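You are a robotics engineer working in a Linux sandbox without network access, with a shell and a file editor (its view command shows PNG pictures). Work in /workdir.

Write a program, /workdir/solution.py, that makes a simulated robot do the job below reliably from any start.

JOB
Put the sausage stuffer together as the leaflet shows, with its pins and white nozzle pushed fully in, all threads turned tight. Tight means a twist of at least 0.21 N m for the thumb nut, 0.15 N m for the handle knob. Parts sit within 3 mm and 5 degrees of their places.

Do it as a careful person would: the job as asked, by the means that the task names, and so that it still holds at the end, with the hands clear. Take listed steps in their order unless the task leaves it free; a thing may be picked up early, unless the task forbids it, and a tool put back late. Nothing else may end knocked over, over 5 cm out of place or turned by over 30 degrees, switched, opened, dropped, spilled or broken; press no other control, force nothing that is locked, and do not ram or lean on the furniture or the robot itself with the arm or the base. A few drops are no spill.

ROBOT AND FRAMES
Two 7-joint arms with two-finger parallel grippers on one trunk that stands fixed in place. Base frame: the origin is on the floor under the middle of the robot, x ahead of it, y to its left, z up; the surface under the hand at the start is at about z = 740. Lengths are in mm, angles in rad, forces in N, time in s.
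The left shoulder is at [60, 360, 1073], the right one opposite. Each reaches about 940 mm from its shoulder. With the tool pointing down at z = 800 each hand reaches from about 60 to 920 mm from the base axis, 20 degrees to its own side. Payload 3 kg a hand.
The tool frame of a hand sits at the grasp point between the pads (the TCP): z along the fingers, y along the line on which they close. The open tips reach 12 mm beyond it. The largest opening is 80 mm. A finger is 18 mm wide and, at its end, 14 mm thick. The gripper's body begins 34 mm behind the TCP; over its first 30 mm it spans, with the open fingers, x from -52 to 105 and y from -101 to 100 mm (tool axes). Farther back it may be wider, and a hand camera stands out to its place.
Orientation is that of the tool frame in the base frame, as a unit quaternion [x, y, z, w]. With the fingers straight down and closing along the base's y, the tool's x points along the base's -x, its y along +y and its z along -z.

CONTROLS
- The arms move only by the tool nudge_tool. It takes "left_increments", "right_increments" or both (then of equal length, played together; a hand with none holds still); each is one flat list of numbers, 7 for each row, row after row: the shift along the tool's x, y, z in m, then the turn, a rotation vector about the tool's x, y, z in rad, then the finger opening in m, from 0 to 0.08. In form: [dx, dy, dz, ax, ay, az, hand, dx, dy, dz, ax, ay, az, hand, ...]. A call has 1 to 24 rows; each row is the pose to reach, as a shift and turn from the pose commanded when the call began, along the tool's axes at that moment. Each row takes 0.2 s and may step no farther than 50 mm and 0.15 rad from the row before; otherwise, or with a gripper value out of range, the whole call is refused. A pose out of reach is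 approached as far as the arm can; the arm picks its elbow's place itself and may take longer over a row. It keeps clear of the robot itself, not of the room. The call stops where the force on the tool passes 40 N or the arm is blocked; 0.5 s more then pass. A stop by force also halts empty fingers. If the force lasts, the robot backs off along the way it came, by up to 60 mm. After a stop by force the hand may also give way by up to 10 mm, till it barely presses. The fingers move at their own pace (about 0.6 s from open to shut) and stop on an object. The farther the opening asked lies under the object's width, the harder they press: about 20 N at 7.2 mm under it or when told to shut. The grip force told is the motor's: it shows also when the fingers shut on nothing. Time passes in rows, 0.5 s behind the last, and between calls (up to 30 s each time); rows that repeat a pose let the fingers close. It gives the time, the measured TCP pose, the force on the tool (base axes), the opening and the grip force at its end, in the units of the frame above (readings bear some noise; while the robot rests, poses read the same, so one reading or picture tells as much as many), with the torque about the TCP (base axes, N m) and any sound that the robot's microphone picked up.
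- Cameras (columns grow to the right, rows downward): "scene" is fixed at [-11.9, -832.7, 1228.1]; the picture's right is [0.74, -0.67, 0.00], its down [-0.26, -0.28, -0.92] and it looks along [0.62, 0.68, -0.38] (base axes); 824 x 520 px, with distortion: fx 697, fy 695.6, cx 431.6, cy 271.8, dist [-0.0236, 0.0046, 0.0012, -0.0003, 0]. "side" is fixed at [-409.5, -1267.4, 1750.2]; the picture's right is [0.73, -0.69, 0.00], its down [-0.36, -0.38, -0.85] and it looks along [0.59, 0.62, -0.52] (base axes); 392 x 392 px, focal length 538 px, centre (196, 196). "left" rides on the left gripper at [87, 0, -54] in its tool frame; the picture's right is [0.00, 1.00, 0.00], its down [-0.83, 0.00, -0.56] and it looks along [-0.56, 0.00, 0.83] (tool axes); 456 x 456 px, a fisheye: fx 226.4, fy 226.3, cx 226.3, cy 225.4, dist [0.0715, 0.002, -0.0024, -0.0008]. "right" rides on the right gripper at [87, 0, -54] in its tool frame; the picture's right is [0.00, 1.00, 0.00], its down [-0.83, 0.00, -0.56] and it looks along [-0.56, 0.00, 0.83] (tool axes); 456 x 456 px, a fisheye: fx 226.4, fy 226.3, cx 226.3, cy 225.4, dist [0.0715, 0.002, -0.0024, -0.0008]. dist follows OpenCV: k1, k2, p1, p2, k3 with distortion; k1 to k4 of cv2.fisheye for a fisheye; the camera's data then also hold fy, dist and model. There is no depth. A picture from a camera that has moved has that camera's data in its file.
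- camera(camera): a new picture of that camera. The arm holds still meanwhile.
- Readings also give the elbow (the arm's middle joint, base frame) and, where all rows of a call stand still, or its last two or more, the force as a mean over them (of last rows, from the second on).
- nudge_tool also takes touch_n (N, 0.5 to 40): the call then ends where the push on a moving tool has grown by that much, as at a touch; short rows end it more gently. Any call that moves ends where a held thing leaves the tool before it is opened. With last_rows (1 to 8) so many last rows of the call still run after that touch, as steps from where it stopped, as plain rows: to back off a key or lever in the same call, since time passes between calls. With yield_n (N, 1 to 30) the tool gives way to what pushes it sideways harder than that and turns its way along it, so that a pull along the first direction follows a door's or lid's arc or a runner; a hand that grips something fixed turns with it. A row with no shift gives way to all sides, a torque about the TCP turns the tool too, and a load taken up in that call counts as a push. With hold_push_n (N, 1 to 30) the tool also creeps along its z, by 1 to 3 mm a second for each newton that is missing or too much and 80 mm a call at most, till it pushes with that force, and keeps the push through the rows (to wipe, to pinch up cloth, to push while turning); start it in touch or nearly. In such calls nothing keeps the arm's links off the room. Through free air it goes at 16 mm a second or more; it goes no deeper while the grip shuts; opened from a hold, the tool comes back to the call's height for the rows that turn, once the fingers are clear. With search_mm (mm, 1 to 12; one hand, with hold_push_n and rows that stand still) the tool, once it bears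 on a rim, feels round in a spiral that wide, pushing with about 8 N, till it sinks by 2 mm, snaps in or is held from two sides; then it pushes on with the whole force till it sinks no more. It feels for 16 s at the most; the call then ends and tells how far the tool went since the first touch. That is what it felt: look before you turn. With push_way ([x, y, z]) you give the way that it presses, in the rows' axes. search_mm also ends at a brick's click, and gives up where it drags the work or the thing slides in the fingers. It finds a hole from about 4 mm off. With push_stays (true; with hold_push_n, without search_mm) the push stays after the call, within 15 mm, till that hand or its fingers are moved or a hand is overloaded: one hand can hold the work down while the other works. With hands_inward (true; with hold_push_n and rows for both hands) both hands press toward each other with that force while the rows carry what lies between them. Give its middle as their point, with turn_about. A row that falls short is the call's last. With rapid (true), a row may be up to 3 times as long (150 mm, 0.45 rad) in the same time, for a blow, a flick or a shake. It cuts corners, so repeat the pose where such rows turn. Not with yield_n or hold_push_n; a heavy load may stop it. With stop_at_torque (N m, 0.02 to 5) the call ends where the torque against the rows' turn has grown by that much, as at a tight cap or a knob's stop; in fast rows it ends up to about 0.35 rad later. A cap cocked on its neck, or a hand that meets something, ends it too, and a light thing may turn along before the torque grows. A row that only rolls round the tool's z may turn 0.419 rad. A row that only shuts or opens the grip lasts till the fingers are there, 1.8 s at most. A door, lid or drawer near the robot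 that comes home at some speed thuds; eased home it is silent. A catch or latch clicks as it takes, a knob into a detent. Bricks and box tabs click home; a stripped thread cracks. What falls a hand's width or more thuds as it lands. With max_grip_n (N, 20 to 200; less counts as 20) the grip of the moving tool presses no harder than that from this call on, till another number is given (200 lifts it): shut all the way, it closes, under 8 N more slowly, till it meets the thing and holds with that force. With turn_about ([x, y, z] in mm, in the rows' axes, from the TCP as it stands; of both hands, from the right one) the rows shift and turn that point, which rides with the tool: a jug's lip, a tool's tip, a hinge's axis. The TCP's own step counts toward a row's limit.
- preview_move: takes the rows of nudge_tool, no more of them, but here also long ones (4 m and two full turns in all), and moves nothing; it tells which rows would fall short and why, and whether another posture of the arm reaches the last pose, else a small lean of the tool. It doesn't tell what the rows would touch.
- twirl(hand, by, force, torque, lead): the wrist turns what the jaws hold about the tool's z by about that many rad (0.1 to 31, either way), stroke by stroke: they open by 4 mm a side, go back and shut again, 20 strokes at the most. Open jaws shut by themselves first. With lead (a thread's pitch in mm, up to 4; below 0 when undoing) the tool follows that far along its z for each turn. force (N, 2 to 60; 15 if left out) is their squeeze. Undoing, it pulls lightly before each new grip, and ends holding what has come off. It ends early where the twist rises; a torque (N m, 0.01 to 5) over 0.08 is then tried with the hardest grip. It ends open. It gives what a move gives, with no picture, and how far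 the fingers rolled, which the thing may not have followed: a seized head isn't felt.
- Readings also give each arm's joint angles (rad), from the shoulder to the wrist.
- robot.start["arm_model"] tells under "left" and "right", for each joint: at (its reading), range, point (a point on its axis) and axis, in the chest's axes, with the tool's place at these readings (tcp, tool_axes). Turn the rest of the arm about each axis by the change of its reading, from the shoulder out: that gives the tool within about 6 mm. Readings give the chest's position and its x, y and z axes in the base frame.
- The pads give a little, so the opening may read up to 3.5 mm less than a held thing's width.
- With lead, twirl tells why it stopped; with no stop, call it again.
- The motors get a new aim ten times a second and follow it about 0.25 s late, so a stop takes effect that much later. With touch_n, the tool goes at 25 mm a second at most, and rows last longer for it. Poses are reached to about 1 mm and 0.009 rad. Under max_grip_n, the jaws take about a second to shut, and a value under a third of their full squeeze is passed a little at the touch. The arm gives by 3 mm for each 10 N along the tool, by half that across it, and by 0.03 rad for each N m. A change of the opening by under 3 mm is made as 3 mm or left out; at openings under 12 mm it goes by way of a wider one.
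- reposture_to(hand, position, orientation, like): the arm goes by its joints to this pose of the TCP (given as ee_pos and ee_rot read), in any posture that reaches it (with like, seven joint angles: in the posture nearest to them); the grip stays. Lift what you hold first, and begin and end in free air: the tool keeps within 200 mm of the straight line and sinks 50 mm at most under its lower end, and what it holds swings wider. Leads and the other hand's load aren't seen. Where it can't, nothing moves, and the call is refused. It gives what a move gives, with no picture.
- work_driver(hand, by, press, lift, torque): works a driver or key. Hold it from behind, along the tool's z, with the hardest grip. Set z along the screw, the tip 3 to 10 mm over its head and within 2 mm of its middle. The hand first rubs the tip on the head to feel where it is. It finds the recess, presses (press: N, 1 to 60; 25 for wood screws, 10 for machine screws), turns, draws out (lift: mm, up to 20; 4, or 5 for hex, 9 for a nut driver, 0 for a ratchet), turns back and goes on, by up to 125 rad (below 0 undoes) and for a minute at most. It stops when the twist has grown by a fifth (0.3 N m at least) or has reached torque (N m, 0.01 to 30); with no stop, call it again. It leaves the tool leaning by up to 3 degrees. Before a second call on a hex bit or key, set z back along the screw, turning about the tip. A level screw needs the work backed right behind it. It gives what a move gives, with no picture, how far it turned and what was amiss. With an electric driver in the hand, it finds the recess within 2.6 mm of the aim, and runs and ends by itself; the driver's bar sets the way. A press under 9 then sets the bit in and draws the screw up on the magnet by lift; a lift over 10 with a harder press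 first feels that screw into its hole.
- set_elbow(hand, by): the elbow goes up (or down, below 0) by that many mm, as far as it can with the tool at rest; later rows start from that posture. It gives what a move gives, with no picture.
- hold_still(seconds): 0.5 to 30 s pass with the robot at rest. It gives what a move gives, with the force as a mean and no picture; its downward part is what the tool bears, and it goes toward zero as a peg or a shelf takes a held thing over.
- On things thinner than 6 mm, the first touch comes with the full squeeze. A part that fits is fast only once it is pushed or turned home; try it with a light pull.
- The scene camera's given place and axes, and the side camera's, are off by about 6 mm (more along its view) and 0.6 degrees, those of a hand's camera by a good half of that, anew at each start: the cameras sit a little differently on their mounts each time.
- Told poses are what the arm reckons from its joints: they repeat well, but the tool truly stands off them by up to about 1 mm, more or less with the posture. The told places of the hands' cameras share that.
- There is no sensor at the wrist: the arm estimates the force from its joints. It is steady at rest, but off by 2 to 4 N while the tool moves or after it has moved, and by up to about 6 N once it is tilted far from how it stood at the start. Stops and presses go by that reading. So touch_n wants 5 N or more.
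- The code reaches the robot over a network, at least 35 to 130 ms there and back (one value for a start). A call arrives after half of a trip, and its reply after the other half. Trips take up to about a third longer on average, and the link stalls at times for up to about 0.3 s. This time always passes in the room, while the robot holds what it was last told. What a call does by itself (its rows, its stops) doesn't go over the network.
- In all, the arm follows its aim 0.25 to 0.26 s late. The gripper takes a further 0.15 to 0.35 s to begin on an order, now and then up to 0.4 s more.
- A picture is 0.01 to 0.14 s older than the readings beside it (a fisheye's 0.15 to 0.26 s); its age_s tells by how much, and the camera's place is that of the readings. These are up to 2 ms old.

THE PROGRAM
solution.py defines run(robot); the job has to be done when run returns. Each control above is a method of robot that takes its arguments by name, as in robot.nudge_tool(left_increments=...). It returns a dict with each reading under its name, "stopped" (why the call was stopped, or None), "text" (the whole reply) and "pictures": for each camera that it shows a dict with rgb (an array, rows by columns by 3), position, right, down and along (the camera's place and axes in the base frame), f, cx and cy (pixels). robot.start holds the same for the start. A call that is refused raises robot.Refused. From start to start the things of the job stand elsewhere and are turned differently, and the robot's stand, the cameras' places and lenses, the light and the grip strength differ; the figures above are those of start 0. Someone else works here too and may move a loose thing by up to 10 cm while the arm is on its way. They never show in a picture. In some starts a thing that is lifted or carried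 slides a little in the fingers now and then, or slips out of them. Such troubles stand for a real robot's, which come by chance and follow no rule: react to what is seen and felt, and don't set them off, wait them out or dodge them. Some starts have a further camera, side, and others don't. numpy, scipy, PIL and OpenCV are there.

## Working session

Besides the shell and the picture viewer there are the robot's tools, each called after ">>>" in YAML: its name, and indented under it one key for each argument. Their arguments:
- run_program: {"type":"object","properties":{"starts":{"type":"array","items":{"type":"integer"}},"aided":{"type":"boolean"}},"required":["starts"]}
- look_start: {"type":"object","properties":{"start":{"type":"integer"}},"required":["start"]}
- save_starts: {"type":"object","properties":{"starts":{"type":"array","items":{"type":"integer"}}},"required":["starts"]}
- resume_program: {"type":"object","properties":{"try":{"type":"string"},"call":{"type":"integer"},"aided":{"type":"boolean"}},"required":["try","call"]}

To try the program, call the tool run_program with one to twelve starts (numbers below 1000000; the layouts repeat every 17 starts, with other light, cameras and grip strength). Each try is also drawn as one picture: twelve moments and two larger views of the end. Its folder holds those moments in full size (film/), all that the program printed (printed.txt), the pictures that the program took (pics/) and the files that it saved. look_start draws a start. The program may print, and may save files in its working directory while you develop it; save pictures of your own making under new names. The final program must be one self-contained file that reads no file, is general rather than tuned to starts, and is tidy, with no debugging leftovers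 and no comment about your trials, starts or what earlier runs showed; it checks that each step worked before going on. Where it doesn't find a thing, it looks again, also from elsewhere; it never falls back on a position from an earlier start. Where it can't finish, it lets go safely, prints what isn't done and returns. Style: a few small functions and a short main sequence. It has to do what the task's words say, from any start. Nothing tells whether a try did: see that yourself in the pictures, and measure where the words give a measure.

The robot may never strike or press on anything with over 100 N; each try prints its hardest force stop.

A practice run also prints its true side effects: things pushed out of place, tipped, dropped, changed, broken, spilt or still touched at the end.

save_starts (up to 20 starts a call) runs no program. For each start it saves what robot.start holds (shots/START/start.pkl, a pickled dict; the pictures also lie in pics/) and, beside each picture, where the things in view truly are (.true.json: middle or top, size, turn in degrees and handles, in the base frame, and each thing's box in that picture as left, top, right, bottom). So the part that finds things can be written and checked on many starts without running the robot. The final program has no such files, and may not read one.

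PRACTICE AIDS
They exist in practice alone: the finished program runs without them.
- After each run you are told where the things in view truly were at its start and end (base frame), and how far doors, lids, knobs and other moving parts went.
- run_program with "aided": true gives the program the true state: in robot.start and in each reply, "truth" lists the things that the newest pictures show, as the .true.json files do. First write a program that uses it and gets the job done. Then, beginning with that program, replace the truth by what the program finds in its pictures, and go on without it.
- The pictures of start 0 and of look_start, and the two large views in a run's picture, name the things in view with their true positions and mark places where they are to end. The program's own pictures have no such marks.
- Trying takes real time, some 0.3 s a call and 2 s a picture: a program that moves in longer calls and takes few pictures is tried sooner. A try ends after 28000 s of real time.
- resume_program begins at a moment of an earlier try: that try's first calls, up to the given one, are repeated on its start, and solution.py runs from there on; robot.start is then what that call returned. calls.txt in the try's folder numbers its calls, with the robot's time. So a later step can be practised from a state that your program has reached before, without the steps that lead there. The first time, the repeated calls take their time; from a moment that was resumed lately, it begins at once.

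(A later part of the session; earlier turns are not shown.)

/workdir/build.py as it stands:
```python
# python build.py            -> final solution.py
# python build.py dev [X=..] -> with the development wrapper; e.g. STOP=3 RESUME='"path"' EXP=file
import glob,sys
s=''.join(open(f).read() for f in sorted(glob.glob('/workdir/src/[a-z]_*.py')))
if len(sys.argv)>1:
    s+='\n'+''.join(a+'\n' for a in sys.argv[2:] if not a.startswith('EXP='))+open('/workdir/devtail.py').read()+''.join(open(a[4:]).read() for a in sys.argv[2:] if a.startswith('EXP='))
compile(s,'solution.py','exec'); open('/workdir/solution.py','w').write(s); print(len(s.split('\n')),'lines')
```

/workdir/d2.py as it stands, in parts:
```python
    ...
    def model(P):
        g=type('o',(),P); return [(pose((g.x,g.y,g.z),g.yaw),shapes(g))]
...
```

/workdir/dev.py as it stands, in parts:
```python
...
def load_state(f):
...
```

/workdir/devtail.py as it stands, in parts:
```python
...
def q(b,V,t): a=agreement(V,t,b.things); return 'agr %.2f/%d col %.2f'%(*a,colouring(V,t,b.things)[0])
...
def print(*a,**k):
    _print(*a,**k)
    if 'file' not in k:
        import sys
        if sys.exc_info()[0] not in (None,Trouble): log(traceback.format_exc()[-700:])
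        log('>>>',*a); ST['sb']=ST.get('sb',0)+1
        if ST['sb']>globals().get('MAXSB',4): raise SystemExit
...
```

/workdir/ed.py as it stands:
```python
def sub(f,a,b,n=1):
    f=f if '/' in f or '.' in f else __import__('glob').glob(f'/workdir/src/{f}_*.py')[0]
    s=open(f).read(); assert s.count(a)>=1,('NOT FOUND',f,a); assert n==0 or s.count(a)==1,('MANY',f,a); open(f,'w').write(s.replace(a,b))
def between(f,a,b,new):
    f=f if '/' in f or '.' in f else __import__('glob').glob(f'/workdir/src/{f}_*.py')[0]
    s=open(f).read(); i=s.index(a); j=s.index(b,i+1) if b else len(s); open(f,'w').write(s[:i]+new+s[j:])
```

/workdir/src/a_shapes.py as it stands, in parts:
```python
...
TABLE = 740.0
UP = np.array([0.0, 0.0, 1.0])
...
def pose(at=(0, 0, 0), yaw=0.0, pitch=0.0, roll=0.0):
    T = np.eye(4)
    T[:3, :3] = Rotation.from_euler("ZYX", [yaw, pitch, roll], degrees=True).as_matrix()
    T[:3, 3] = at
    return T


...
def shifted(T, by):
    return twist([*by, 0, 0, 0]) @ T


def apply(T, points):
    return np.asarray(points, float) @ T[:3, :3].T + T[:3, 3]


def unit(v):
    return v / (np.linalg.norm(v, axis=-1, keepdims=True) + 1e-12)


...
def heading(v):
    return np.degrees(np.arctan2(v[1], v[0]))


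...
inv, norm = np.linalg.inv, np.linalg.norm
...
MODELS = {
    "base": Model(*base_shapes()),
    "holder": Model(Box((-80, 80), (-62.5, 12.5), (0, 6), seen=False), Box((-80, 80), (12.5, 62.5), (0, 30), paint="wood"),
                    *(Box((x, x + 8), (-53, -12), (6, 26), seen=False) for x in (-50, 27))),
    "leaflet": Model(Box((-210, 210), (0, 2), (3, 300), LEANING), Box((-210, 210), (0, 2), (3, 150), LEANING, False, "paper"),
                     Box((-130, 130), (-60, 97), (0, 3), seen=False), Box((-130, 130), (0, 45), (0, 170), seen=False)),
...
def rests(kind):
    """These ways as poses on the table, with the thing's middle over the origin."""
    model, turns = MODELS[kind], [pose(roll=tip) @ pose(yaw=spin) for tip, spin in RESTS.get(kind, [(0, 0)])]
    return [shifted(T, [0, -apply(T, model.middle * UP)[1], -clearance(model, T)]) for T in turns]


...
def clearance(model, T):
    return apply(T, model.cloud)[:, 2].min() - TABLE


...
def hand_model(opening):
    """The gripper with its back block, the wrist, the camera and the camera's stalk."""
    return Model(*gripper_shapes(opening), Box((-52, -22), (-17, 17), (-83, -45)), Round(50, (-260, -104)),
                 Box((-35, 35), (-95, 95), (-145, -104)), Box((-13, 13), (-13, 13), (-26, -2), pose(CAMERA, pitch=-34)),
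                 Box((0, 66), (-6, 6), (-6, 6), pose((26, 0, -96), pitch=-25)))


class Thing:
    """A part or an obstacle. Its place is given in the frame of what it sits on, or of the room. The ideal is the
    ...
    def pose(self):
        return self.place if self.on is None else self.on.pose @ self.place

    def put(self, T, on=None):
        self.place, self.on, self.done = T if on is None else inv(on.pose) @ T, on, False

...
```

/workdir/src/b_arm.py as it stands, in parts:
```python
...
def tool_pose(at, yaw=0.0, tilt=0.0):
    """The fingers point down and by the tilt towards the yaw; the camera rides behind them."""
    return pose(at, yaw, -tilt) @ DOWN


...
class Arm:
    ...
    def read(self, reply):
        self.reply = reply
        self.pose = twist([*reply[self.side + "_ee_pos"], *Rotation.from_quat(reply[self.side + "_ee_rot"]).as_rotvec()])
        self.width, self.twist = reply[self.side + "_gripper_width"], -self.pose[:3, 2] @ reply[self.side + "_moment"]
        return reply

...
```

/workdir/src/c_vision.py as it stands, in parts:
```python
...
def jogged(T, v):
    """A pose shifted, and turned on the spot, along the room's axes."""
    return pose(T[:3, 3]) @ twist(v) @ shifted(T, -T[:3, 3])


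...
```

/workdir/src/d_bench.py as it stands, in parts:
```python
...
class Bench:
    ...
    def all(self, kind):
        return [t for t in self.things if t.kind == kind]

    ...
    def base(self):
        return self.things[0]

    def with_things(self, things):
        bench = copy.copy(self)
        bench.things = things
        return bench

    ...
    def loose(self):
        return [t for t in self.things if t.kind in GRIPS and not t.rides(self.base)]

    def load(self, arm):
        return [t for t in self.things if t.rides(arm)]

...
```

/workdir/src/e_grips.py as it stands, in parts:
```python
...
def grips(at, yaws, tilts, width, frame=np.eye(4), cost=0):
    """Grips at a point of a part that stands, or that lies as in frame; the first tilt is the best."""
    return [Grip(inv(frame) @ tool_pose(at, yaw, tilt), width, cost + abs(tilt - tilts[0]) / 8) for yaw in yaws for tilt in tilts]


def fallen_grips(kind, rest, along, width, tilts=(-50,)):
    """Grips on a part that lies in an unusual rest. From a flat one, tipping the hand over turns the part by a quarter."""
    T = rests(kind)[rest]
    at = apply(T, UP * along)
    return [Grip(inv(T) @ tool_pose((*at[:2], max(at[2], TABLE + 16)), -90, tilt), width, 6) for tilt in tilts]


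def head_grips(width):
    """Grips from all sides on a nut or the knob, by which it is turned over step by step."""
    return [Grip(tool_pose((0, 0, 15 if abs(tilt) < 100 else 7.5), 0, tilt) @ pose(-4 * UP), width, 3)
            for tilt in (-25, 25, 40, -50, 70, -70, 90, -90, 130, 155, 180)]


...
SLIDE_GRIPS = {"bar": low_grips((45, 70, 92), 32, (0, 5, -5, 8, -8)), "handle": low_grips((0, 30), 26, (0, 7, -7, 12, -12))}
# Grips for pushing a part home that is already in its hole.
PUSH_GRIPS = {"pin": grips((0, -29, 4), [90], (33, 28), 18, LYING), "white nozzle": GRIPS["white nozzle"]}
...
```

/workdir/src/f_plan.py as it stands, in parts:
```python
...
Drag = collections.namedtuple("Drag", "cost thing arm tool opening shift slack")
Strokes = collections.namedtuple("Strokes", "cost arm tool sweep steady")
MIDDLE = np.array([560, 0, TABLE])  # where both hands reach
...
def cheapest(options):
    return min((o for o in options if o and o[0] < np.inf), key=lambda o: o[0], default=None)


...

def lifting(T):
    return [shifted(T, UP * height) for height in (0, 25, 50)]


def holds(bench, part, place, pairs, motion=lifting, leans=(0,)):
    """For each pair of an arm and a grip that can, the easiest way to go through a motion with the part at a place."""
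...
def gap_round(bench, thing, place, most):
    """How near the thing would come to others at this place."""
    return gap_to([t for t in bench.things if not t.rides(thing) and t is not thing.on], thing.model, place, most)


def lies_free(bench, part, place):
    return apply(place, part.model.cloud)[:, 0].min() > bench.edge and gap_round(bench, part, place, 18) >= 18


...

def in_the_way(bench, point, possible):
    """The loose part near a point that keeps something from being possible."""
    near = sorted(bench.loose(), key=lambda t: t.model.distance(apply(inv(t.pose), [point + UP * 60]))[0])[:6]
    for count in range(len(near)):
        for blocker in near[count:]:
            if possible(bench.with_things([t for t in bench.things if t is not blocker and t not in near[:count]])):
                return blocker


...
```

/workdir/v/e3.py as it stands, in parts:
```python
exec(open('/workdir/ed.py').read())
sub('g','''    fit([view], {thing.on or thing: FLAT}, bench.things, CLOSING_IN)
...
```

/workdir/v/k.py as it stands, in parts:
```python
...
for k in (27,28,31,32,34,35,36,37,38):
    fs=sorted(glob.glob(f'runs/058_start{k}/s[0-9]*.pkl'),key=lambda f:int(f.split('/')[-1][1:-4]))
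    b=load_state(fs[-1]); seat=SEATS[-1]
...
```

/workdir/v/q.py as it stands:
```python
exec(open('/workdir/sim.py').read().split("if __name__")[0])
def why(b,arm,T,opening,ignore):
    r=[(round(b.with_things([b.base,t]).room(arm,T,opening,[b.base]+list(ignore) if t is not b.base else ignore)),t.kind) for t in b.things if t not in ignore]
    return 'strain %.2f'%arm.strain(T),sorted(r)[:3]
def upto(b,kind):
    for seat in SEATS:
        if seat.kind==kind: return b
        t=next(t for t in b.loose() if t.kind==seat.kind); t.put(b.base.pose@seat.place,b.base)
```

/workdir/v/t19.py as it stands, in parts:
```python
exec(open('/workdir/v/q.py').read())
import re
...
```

```bash
cd /workdir && export OMP_NUM_THREADS=1 && cat > v/e4.py <<'E'
exec(open('/workdir/ed.py').read())
sub('e','''def fallen_grips(kind, rest, along, width, tilts=(-50,)):''','''def fallen_grips(kind, rest, along, width, tilts=(-50,), yaw=-90, aside=0):''')
sub('e','''tool_pose((*at[:2], max(at[2], TABLE + 16)), -90, tilt), width, 6)''','''tool_pose((aside, at[1], max(at[2], TABLE + 15.5)), yaw, tilt), width, 6)''')
sub('e','''# Grips for pushing''','''# Grips for standing a heavy part up, and what share of its turn the hand makes; for the rest it swings in the fingers.
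RAISING_GRIPS = {
    "plunger": (fallen_grips("plunger", 1, 180, 14, (0, -20)) + fallen_grips("plunger", 1, 180, 14, (0, 20), 90), (0.3, 0)),
    "barrel": ([g for rest in (2, 3) for side in (-1, 1) for g in fallen_grips("barrel", rest, 109, 3, aside=41.5 * side)], (1, 0.85)),
}
# Grips for pushing''')
sub('f','''Strokes = ''','''Raising = collections.namedtuple("Raising", "cost part pick share slip")
Strokes = ''')
sub('f','''def lifting(T):
    return [shifted(T, UP * height) for height in (0, 25, 50)]
''','''def lifting(T, way=UP):
    return [shifted(T, way * height) for height in (0, 25, 50)]
''')
sub('f','''def in_the_way(''','''def raising(part, T, share, slip):
    """The poses of a hand that tips a lying part up on its foot, while that slips so far; and the part's last pose."""
    axis, tools = part.pose[:3, 2], []
    for k in np.linspace(0, 1, 7):
        turn = k * unit(np.cross(axis, UP)) * np.arccos(axis[2])
        place = jogged(part.pose, [*k * slip * unit(axis * [1, 1, 0]), *turn])
        place = shifted(place, -clearance(part.model, place) * UP)
        tools.append(jogged(T, [*(place @ inv(part.pose) @ T - T)[:3, 3], *share * turn]))
    return tools, place


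def raising_move(bench, part):
    usable, shares = RAISING_GRIPS[part.kind]

    def options(share, slip):
        def motion(T):
            return lifting(T, -T[:3, 2]) + raising(part, T, share, slip)[0]

        if lies_free(bench, part, raising(part, part.pose, share, slip)[1], 6):
            for hold in holds(bench, part, part.pose, itertools.product(bench.arms, usable), motion):
                yield Raising(hold.cost + 30 * (shares[0] - share) + slip / 20, part, hold, share, slip)

    return cheapest(move for share in shares for slip in (-40, 0, 50, 110) for move in options(share, slip))


def in_the_way(''')
sub('f','''def lies_free(bench, part, place):
    return apply(place, part.model.cloud)[:, 0].min() > bench.edge and gap_round(bench, part, place, 18) >= 18
''','''def lies_free(bench, part, place, gap=18):
    return apply(place, part.model.cloud)[:, 0].min() > bench.edge and gap_round(bench, part, place, gap) >= gap
''')
E
python v/e4.py; python build.py; cat > v/t21.py <<'E'
exec(open('/workdir/v/q.py').read())
rng=np.random.default_rng(0); R=collections.defaultdict(list)
for d in sorted(glob.glob('/workdir/runs/067_*')):
  for kind,k in (('barrel',5),('plunger',7)):
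    F=[f for f in glob.glob(d+'/s[0-9]*.pkl') if pickle.load(open(f,'rb'))['k']==k]
    if not F: continue
    b=load_state(max(F,key=lambda f:int(f.split('/s')[-1][:-4]))); t,=b.all(kind); p0=t.pose[:3,3]*[1,1,0]
    if t.on: continue
    for i in range(4):
        for _ in range(200):
            at=p0+rng.uniform(0,.8)*(b.base.pose[:3,3]*[1,1,0]-p0)+[*rng.normal(0,50,2),0]; P=pose(at,rng.uniform(-180,180))@rests(kind)[1 if kind=='plunger' else rng.choice([2,3])]
            if lies_free(b,t,P,1): break
        t.put(P); m=raising_move(b,t); m2=m or raising_move(b.with_things([u for u in b.things if u is t or u not in b.loose()]),t); m3=m2 or raising_move(b.with_things([Thing('base',pose()),t]),t)
        R[kind].append((round(heading(P[:,2])),'ok' if m else 'loose' if m2 else 'fixed' if m3 else 'reach',at[:2].round().astype(int).tolist()))
for k,v in R.items(): print(k,collections.Counter(x[1] for x in v)); print(' '.join('%d:%s'%(x[0],x[1][0]) for x in sorted(v))); print([x for x in v if x[1]=='reach'][:12])
E
timeout 570 python v/t21.py
```

```text
1869 lines
barrel Counter({'reach': 18, 'fixed': 11, 'loose': 6, 'ok': 5})
-151:r -141:r -126:r -124:r -106:r -78:r -75:l -63:l -52:r -49:r -35:o -28:o -19:r -12:r -9:r -2:l 3:r 6:r 8:r 24:r 25:r 26:f 29:l 31:f 31:o 41:f 44:f 46:f 52:r 82:f 89:f 92:f 96:f 114:f 135:l 162:r 166:o 169:o 172:f 173:l
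[(-141, 'reach', [671, -387]), (-124, 'reach', [679, -365]), (-19, 'reach', [705, -217]), (-151, 'reach', [732, -265]), (-12, 'reach', [680, -145]), (52, 'reach', [764, -222]), (-52, 'reach', [736, -281]), (24, 'reach', [800, -269]), (8, 'reach', [767, -247]), (-49, 'reach', [804, -369]), (-78, 'reach', [855, -356]), (-126, 'reach', [624, -341])]
plunger Counter({'ok': 27, 'fixed': 8, 'loose': 3, 'reach': 2})
-164:f -142:o -129:o -117:l -116:o -115:o -111:o -108:o -100:o -99:o -94:o -90:o -80:o -79:o -69:r -68:o -62:o -46:l -26:f -20:f 4:l 23:f 27:o 33:o 52:o 53:r 58:f 67:f 72:f 81:o 82:f 83:o 116:o 117:o 120:o 141:o 145:o 155:o 166:o 174:o
[(-69, 'reach', [842, -204]), (53, 'reach', [874, -334])]
```

```bash
cd /workdir && export OMP_NUM_THREADS=1 && cat > v/e5.py <<'E'
exec(open('/workdir/ed.py').read())
between('e','# Grips for standing a heavy','# Grips for pushing','''# For a heavy part that has fallen over: grips for sliding it, grips for standing it up, and the share of its turn that
# the hand then makes; by the rest it swings in the fingers.
Toppled = collections.namedtuple("Toppled", "sliding raising shares")
TOPPLED = {
    "plunger": Toppled(*(fallen_grips("plunger", 1, along, 14, (0, -20, 20), (-90, 90)) for along in (90, 180)), (0.3, 0)),
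    "barrel": Toppled([g for rest, side in ((2, 1), (3, -1)) for tilt, yaw in ((22, 90), (-22, -90))
                       for g in fallen_grips("barrel", rest, 24.5, 29, [tilt], [side * yaw + 90], (58 * side, -25))],
                      [g for rest in (2, 3) for side in (-1, 1) for g in fallen_grips("barrel", rest, 109, 3, off=(41.5 * side, 0))],
                      (1, 0.85, 0.7)),
}
''')
between('e','def fallen_grips','def head_grips','''def fallen_grips(kind, rest, along, width, tilts=(-50,), yaws=(-90,), off=(0, 0)):
    """Grips on a part that lies in an unusual rest, at a point along its axis or so far aside of and above that.
    From a flat grip, tipping the hand over turns the part by a quarter."""
    T = rests(kind)[rest]
    _, y, z = apply(T, UP * along)
    return grips((off[0], y, max(z + off[1], TABLE + 15.5)), yaws, tilts, width, T, 6)


''')
sub('f','Raising = collections.namedtuple("Raising", "cost part pick share slip")','Haul = collections.namedtuple("Haul", "cost part pick path place")')
between('f','def raising(','def in_the_way(','''def haul(bench, part, usable, shift, turn, share=1):
    """The move that shifts and turns a part while it stays on the table. The hand makes a share of the turn."""
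    steps = np.linspace(0, 1, 7)
    places = [jogged(part.pose, k * np.r_[shift, turn]) for k in steps]
    places = [shifted(P, -clearance(part.model, P) * UP) for P in places]
    gap = gap_round(bench, part, part.pose, 6) - 1

    def path(T):
        return [jogged(T, [*(P @ inv(part.pose) @ T - T)[:3, 3], *k * share * turn]) for k, P in zip(steps, places)]

    if lies_free(bench, part, places[-1], 8) and all(gap_round(bench, part, P, 6) >= gap for P in places):
        found = holds(bench, part, part.pose, itertools.product(bench.arms, usable), lambda T: lifting(T, -T[:3, 2]) + path(T))
        return cheapest(Haul(hold.cost + 30 * (1 - share), part, hold, path(hold.tool), places[-1]) for hold in found)


def raising(bench, part):
    """The move that tips a lying part up on its foot, which may slip meanwhile."""
    axis, usable = part.pose[:3, 2], TOPPLED[part.kind]
    return cheapest(haul(bench, part, usable.raising, slip * unit(axis * [1, 1, 0]), unit(np.cross(axis, UP)) * np.arccos(axis[2]), share)
                    for share in usable.shares for slip in (-20, 50, 120))


def stand_up(bench, part):
    """The move that stands a heavy part up, or that slides it to where that can be done."""
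    others, middle = [t for t in bench.things if t is not part], part.model.middle * UP
    changes = itertools.product(range(-240, 61, 60), range(-180, 181, 60), np.radians(range(-135, 136, 45)))

    def slides():
        for x, y, yaw in sorted(changes, key=lambda v: norm(np.multiply(v, [1, 1, 80]))):
            arc = apply(part.pose, middle) - apply(jogged(part.pose, [0, 0, 0, 0, 0, yaw]), middle)
            move = haul(bench, part, TOPPLED[part.kind].sliding, arc + [x, y, 0], yaw * UP)
            moved = move and Thing(part.kind, move.place)
            yield move and raising(bench.with_things(others + [moved]), moved) and move

    return raising(bench, part) or next(filter(None, slides()), None)


''')
E
python v/e5.py; python build.py; cat > v/t21.py <<'E'
exec(open('/workdir/v/q.py').read())
for k in TOPPLED:
    for gs in TOPPLED[k][:2]: print(k,[round(MODELS[k].gap(hand_model(round(g.opening)),g.tool,20),1) for g in gs],[round(max(clearance(hand_model(round(g.opening)),r@g.tool) for r in rests(k)[1+(k=='barrel'):] if (r@g.tool)[2,2]<-.4),1) for g in gs])
print([apply(rests('barrel')[r],[0,-60,24.5]).round() for r in (2,3)])
rng=np.random.default_rng(0); R=collections.defaultdict(list); t0=time.time()
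for d in sorted(glob.glob('/workdir/runs/067_*')):
  for kind,k in (('barrel',5),('plunger',7)):
    F=[f for f in glob.glob(d+'/s[0-9]*.pkl') if pickle.load(open(f,'rb'))['k']==k]
    if not F or time.time()-t0>400: continue
    b=load_state(max(F,key=lambda f:int(f.split('/s')[-1][:-4]))); t,=b.all(kind); p0=t.pose[:3,3]*[1,1,0]
    if t.on: continue
    for i in range(3):
        for _ in range(200):
            at=p0+rng.uniform(0,.8)*(b.base.pose[:3,3]*[1,1,0]-p0)+[*rng.normal(0,50,2),0]; P=pose(at,rng.uniform(-180,180))@rests(kind)[1 if kind=='plunger' else rng.choice([2,3])]
            if lies_free(b,t,P,1): break
        t.put(P); t1=time.time(); m=stand_up(b,t)
        R[kind].append((round(heading(P[:,2])),'no' if not m else 'up' if m.place[2,2]>.9 else 'slide',at[:2].round().astype(int).tolist(),round(time.time()-t1)))
for k,v in R.items(): print(k,collections.Counter(x[1] for x in v)); print(' '.join('%d:%s%d'%(x[0],x[1][0],x[3]) for x in sorted(v))); print([x for x in v if x[1]=='no'][:12])
E
timeout 570 python v/t21.py
```

```text
1887 lines
plunger [np.float64(5.0), np.float64(12.0), np.float64(-4.0), np.float64(10.2), np.float64(-10.8), np.float64(12.0)] [np.float64(14.1), np.float64(11.8), np.float64(11.8), np.float64(14.1), np.float64(11.8), np.float64(11.8)]
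plunger [np.float64(12.0), np.float64(12.0), np.float64(-4.4), np.float64(12.0), np.float64(11.1), np.float64(12.0)] [np.float64(3.5), np.float64(1.1), np.float64(1.1), np.float64(3.5), np.float64(1.1), np.float64(1.1)]
barrel [np.float64(2.0), np.float64(9.5), np.float64(2.0), np.float64(9.5)] [np.float64(3.7), np.float64(3.7), np.float64(4.1), np.float64(4.1)]
barrel [np.float64(-21.0), np.float64(-21.0), np.float64(-21.0), np.float64(-21.0)] [np.float64(28.6), np.float64(28.6), np.float64(29.0), np.float64(29.0)]
[array([ 54.,  33., 758.]), array([-54.,  33., 758.])]
barrel Counter({'no': 18, 'slide': 7, 'up': 5})
-169:n1 -156:n1 -132:n1 -124:n1 -117:n1 -116:n1 -94:s2 -79:u0 -75:n1 -62:s2 -35:n1 -14:n1 -13:n1 1:s1 17:s1 21:n2 27:n1 76:n0 78:u0 81:n1 88:s1 89:n1 96:n1 117:s0 142:u0 144:n1 144:s0 156:u0 176:n1 176:u0
[(96, 'no', [663, -340], 1), (-75, 'no', [629, -365], 1), (89, 'no', [715, -363], 1), (176, 'no', [661, -551], 1), (144, 'no', [662, -343], 1), (-124, 'no', [567, -341], 1), (-35, 'no', [684, -215], 1), (-14, 'no', [604, -230], 1), (-117, 'no', [695, -323], 1), (27, 'no', [775, -243], 1), (-13, 'no', [838, -326], 1), (81, 'no', [873, -311], 1)]
plunger Counter({'up': 21, 'slide': 6, 'no': 3})
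-177:s1 -174:u1 -162:u1 -151:u1 -129:u1 -111:u1 -96:n25 -86:u1 -81:u1 -79:u1 -70:s2 -59:n1 -58:u1 -56:n1 -32:s1 -20:s2 -2:u0 4:u1 16:s3 22:u1 26:u1 26:u1 58:u1 64:u1 66:u1 72:s3 105:u1 105:u1 117:u1 137:u1
[(-56, 'no', [513, -376], 1), (-96, 'no', [918, -375], 25), (-59, 'no', [715, -337], 1)]
```

```bash
cd /workdir && wc -l src/*.py solution.py devtail.py
```

```text
   301 src/a_shapes.py
   139 src/b_arm.py
   388 src/c_vision.py
   113 src/d_bench.py
   101 src/e_grips.py
   323 src/f_plan.py
   205 src/g_survey.py
   258 src/h_work.py
    58 src/i_main.py
  1886 solution.py
   126 devtail.py
  3898 total
```

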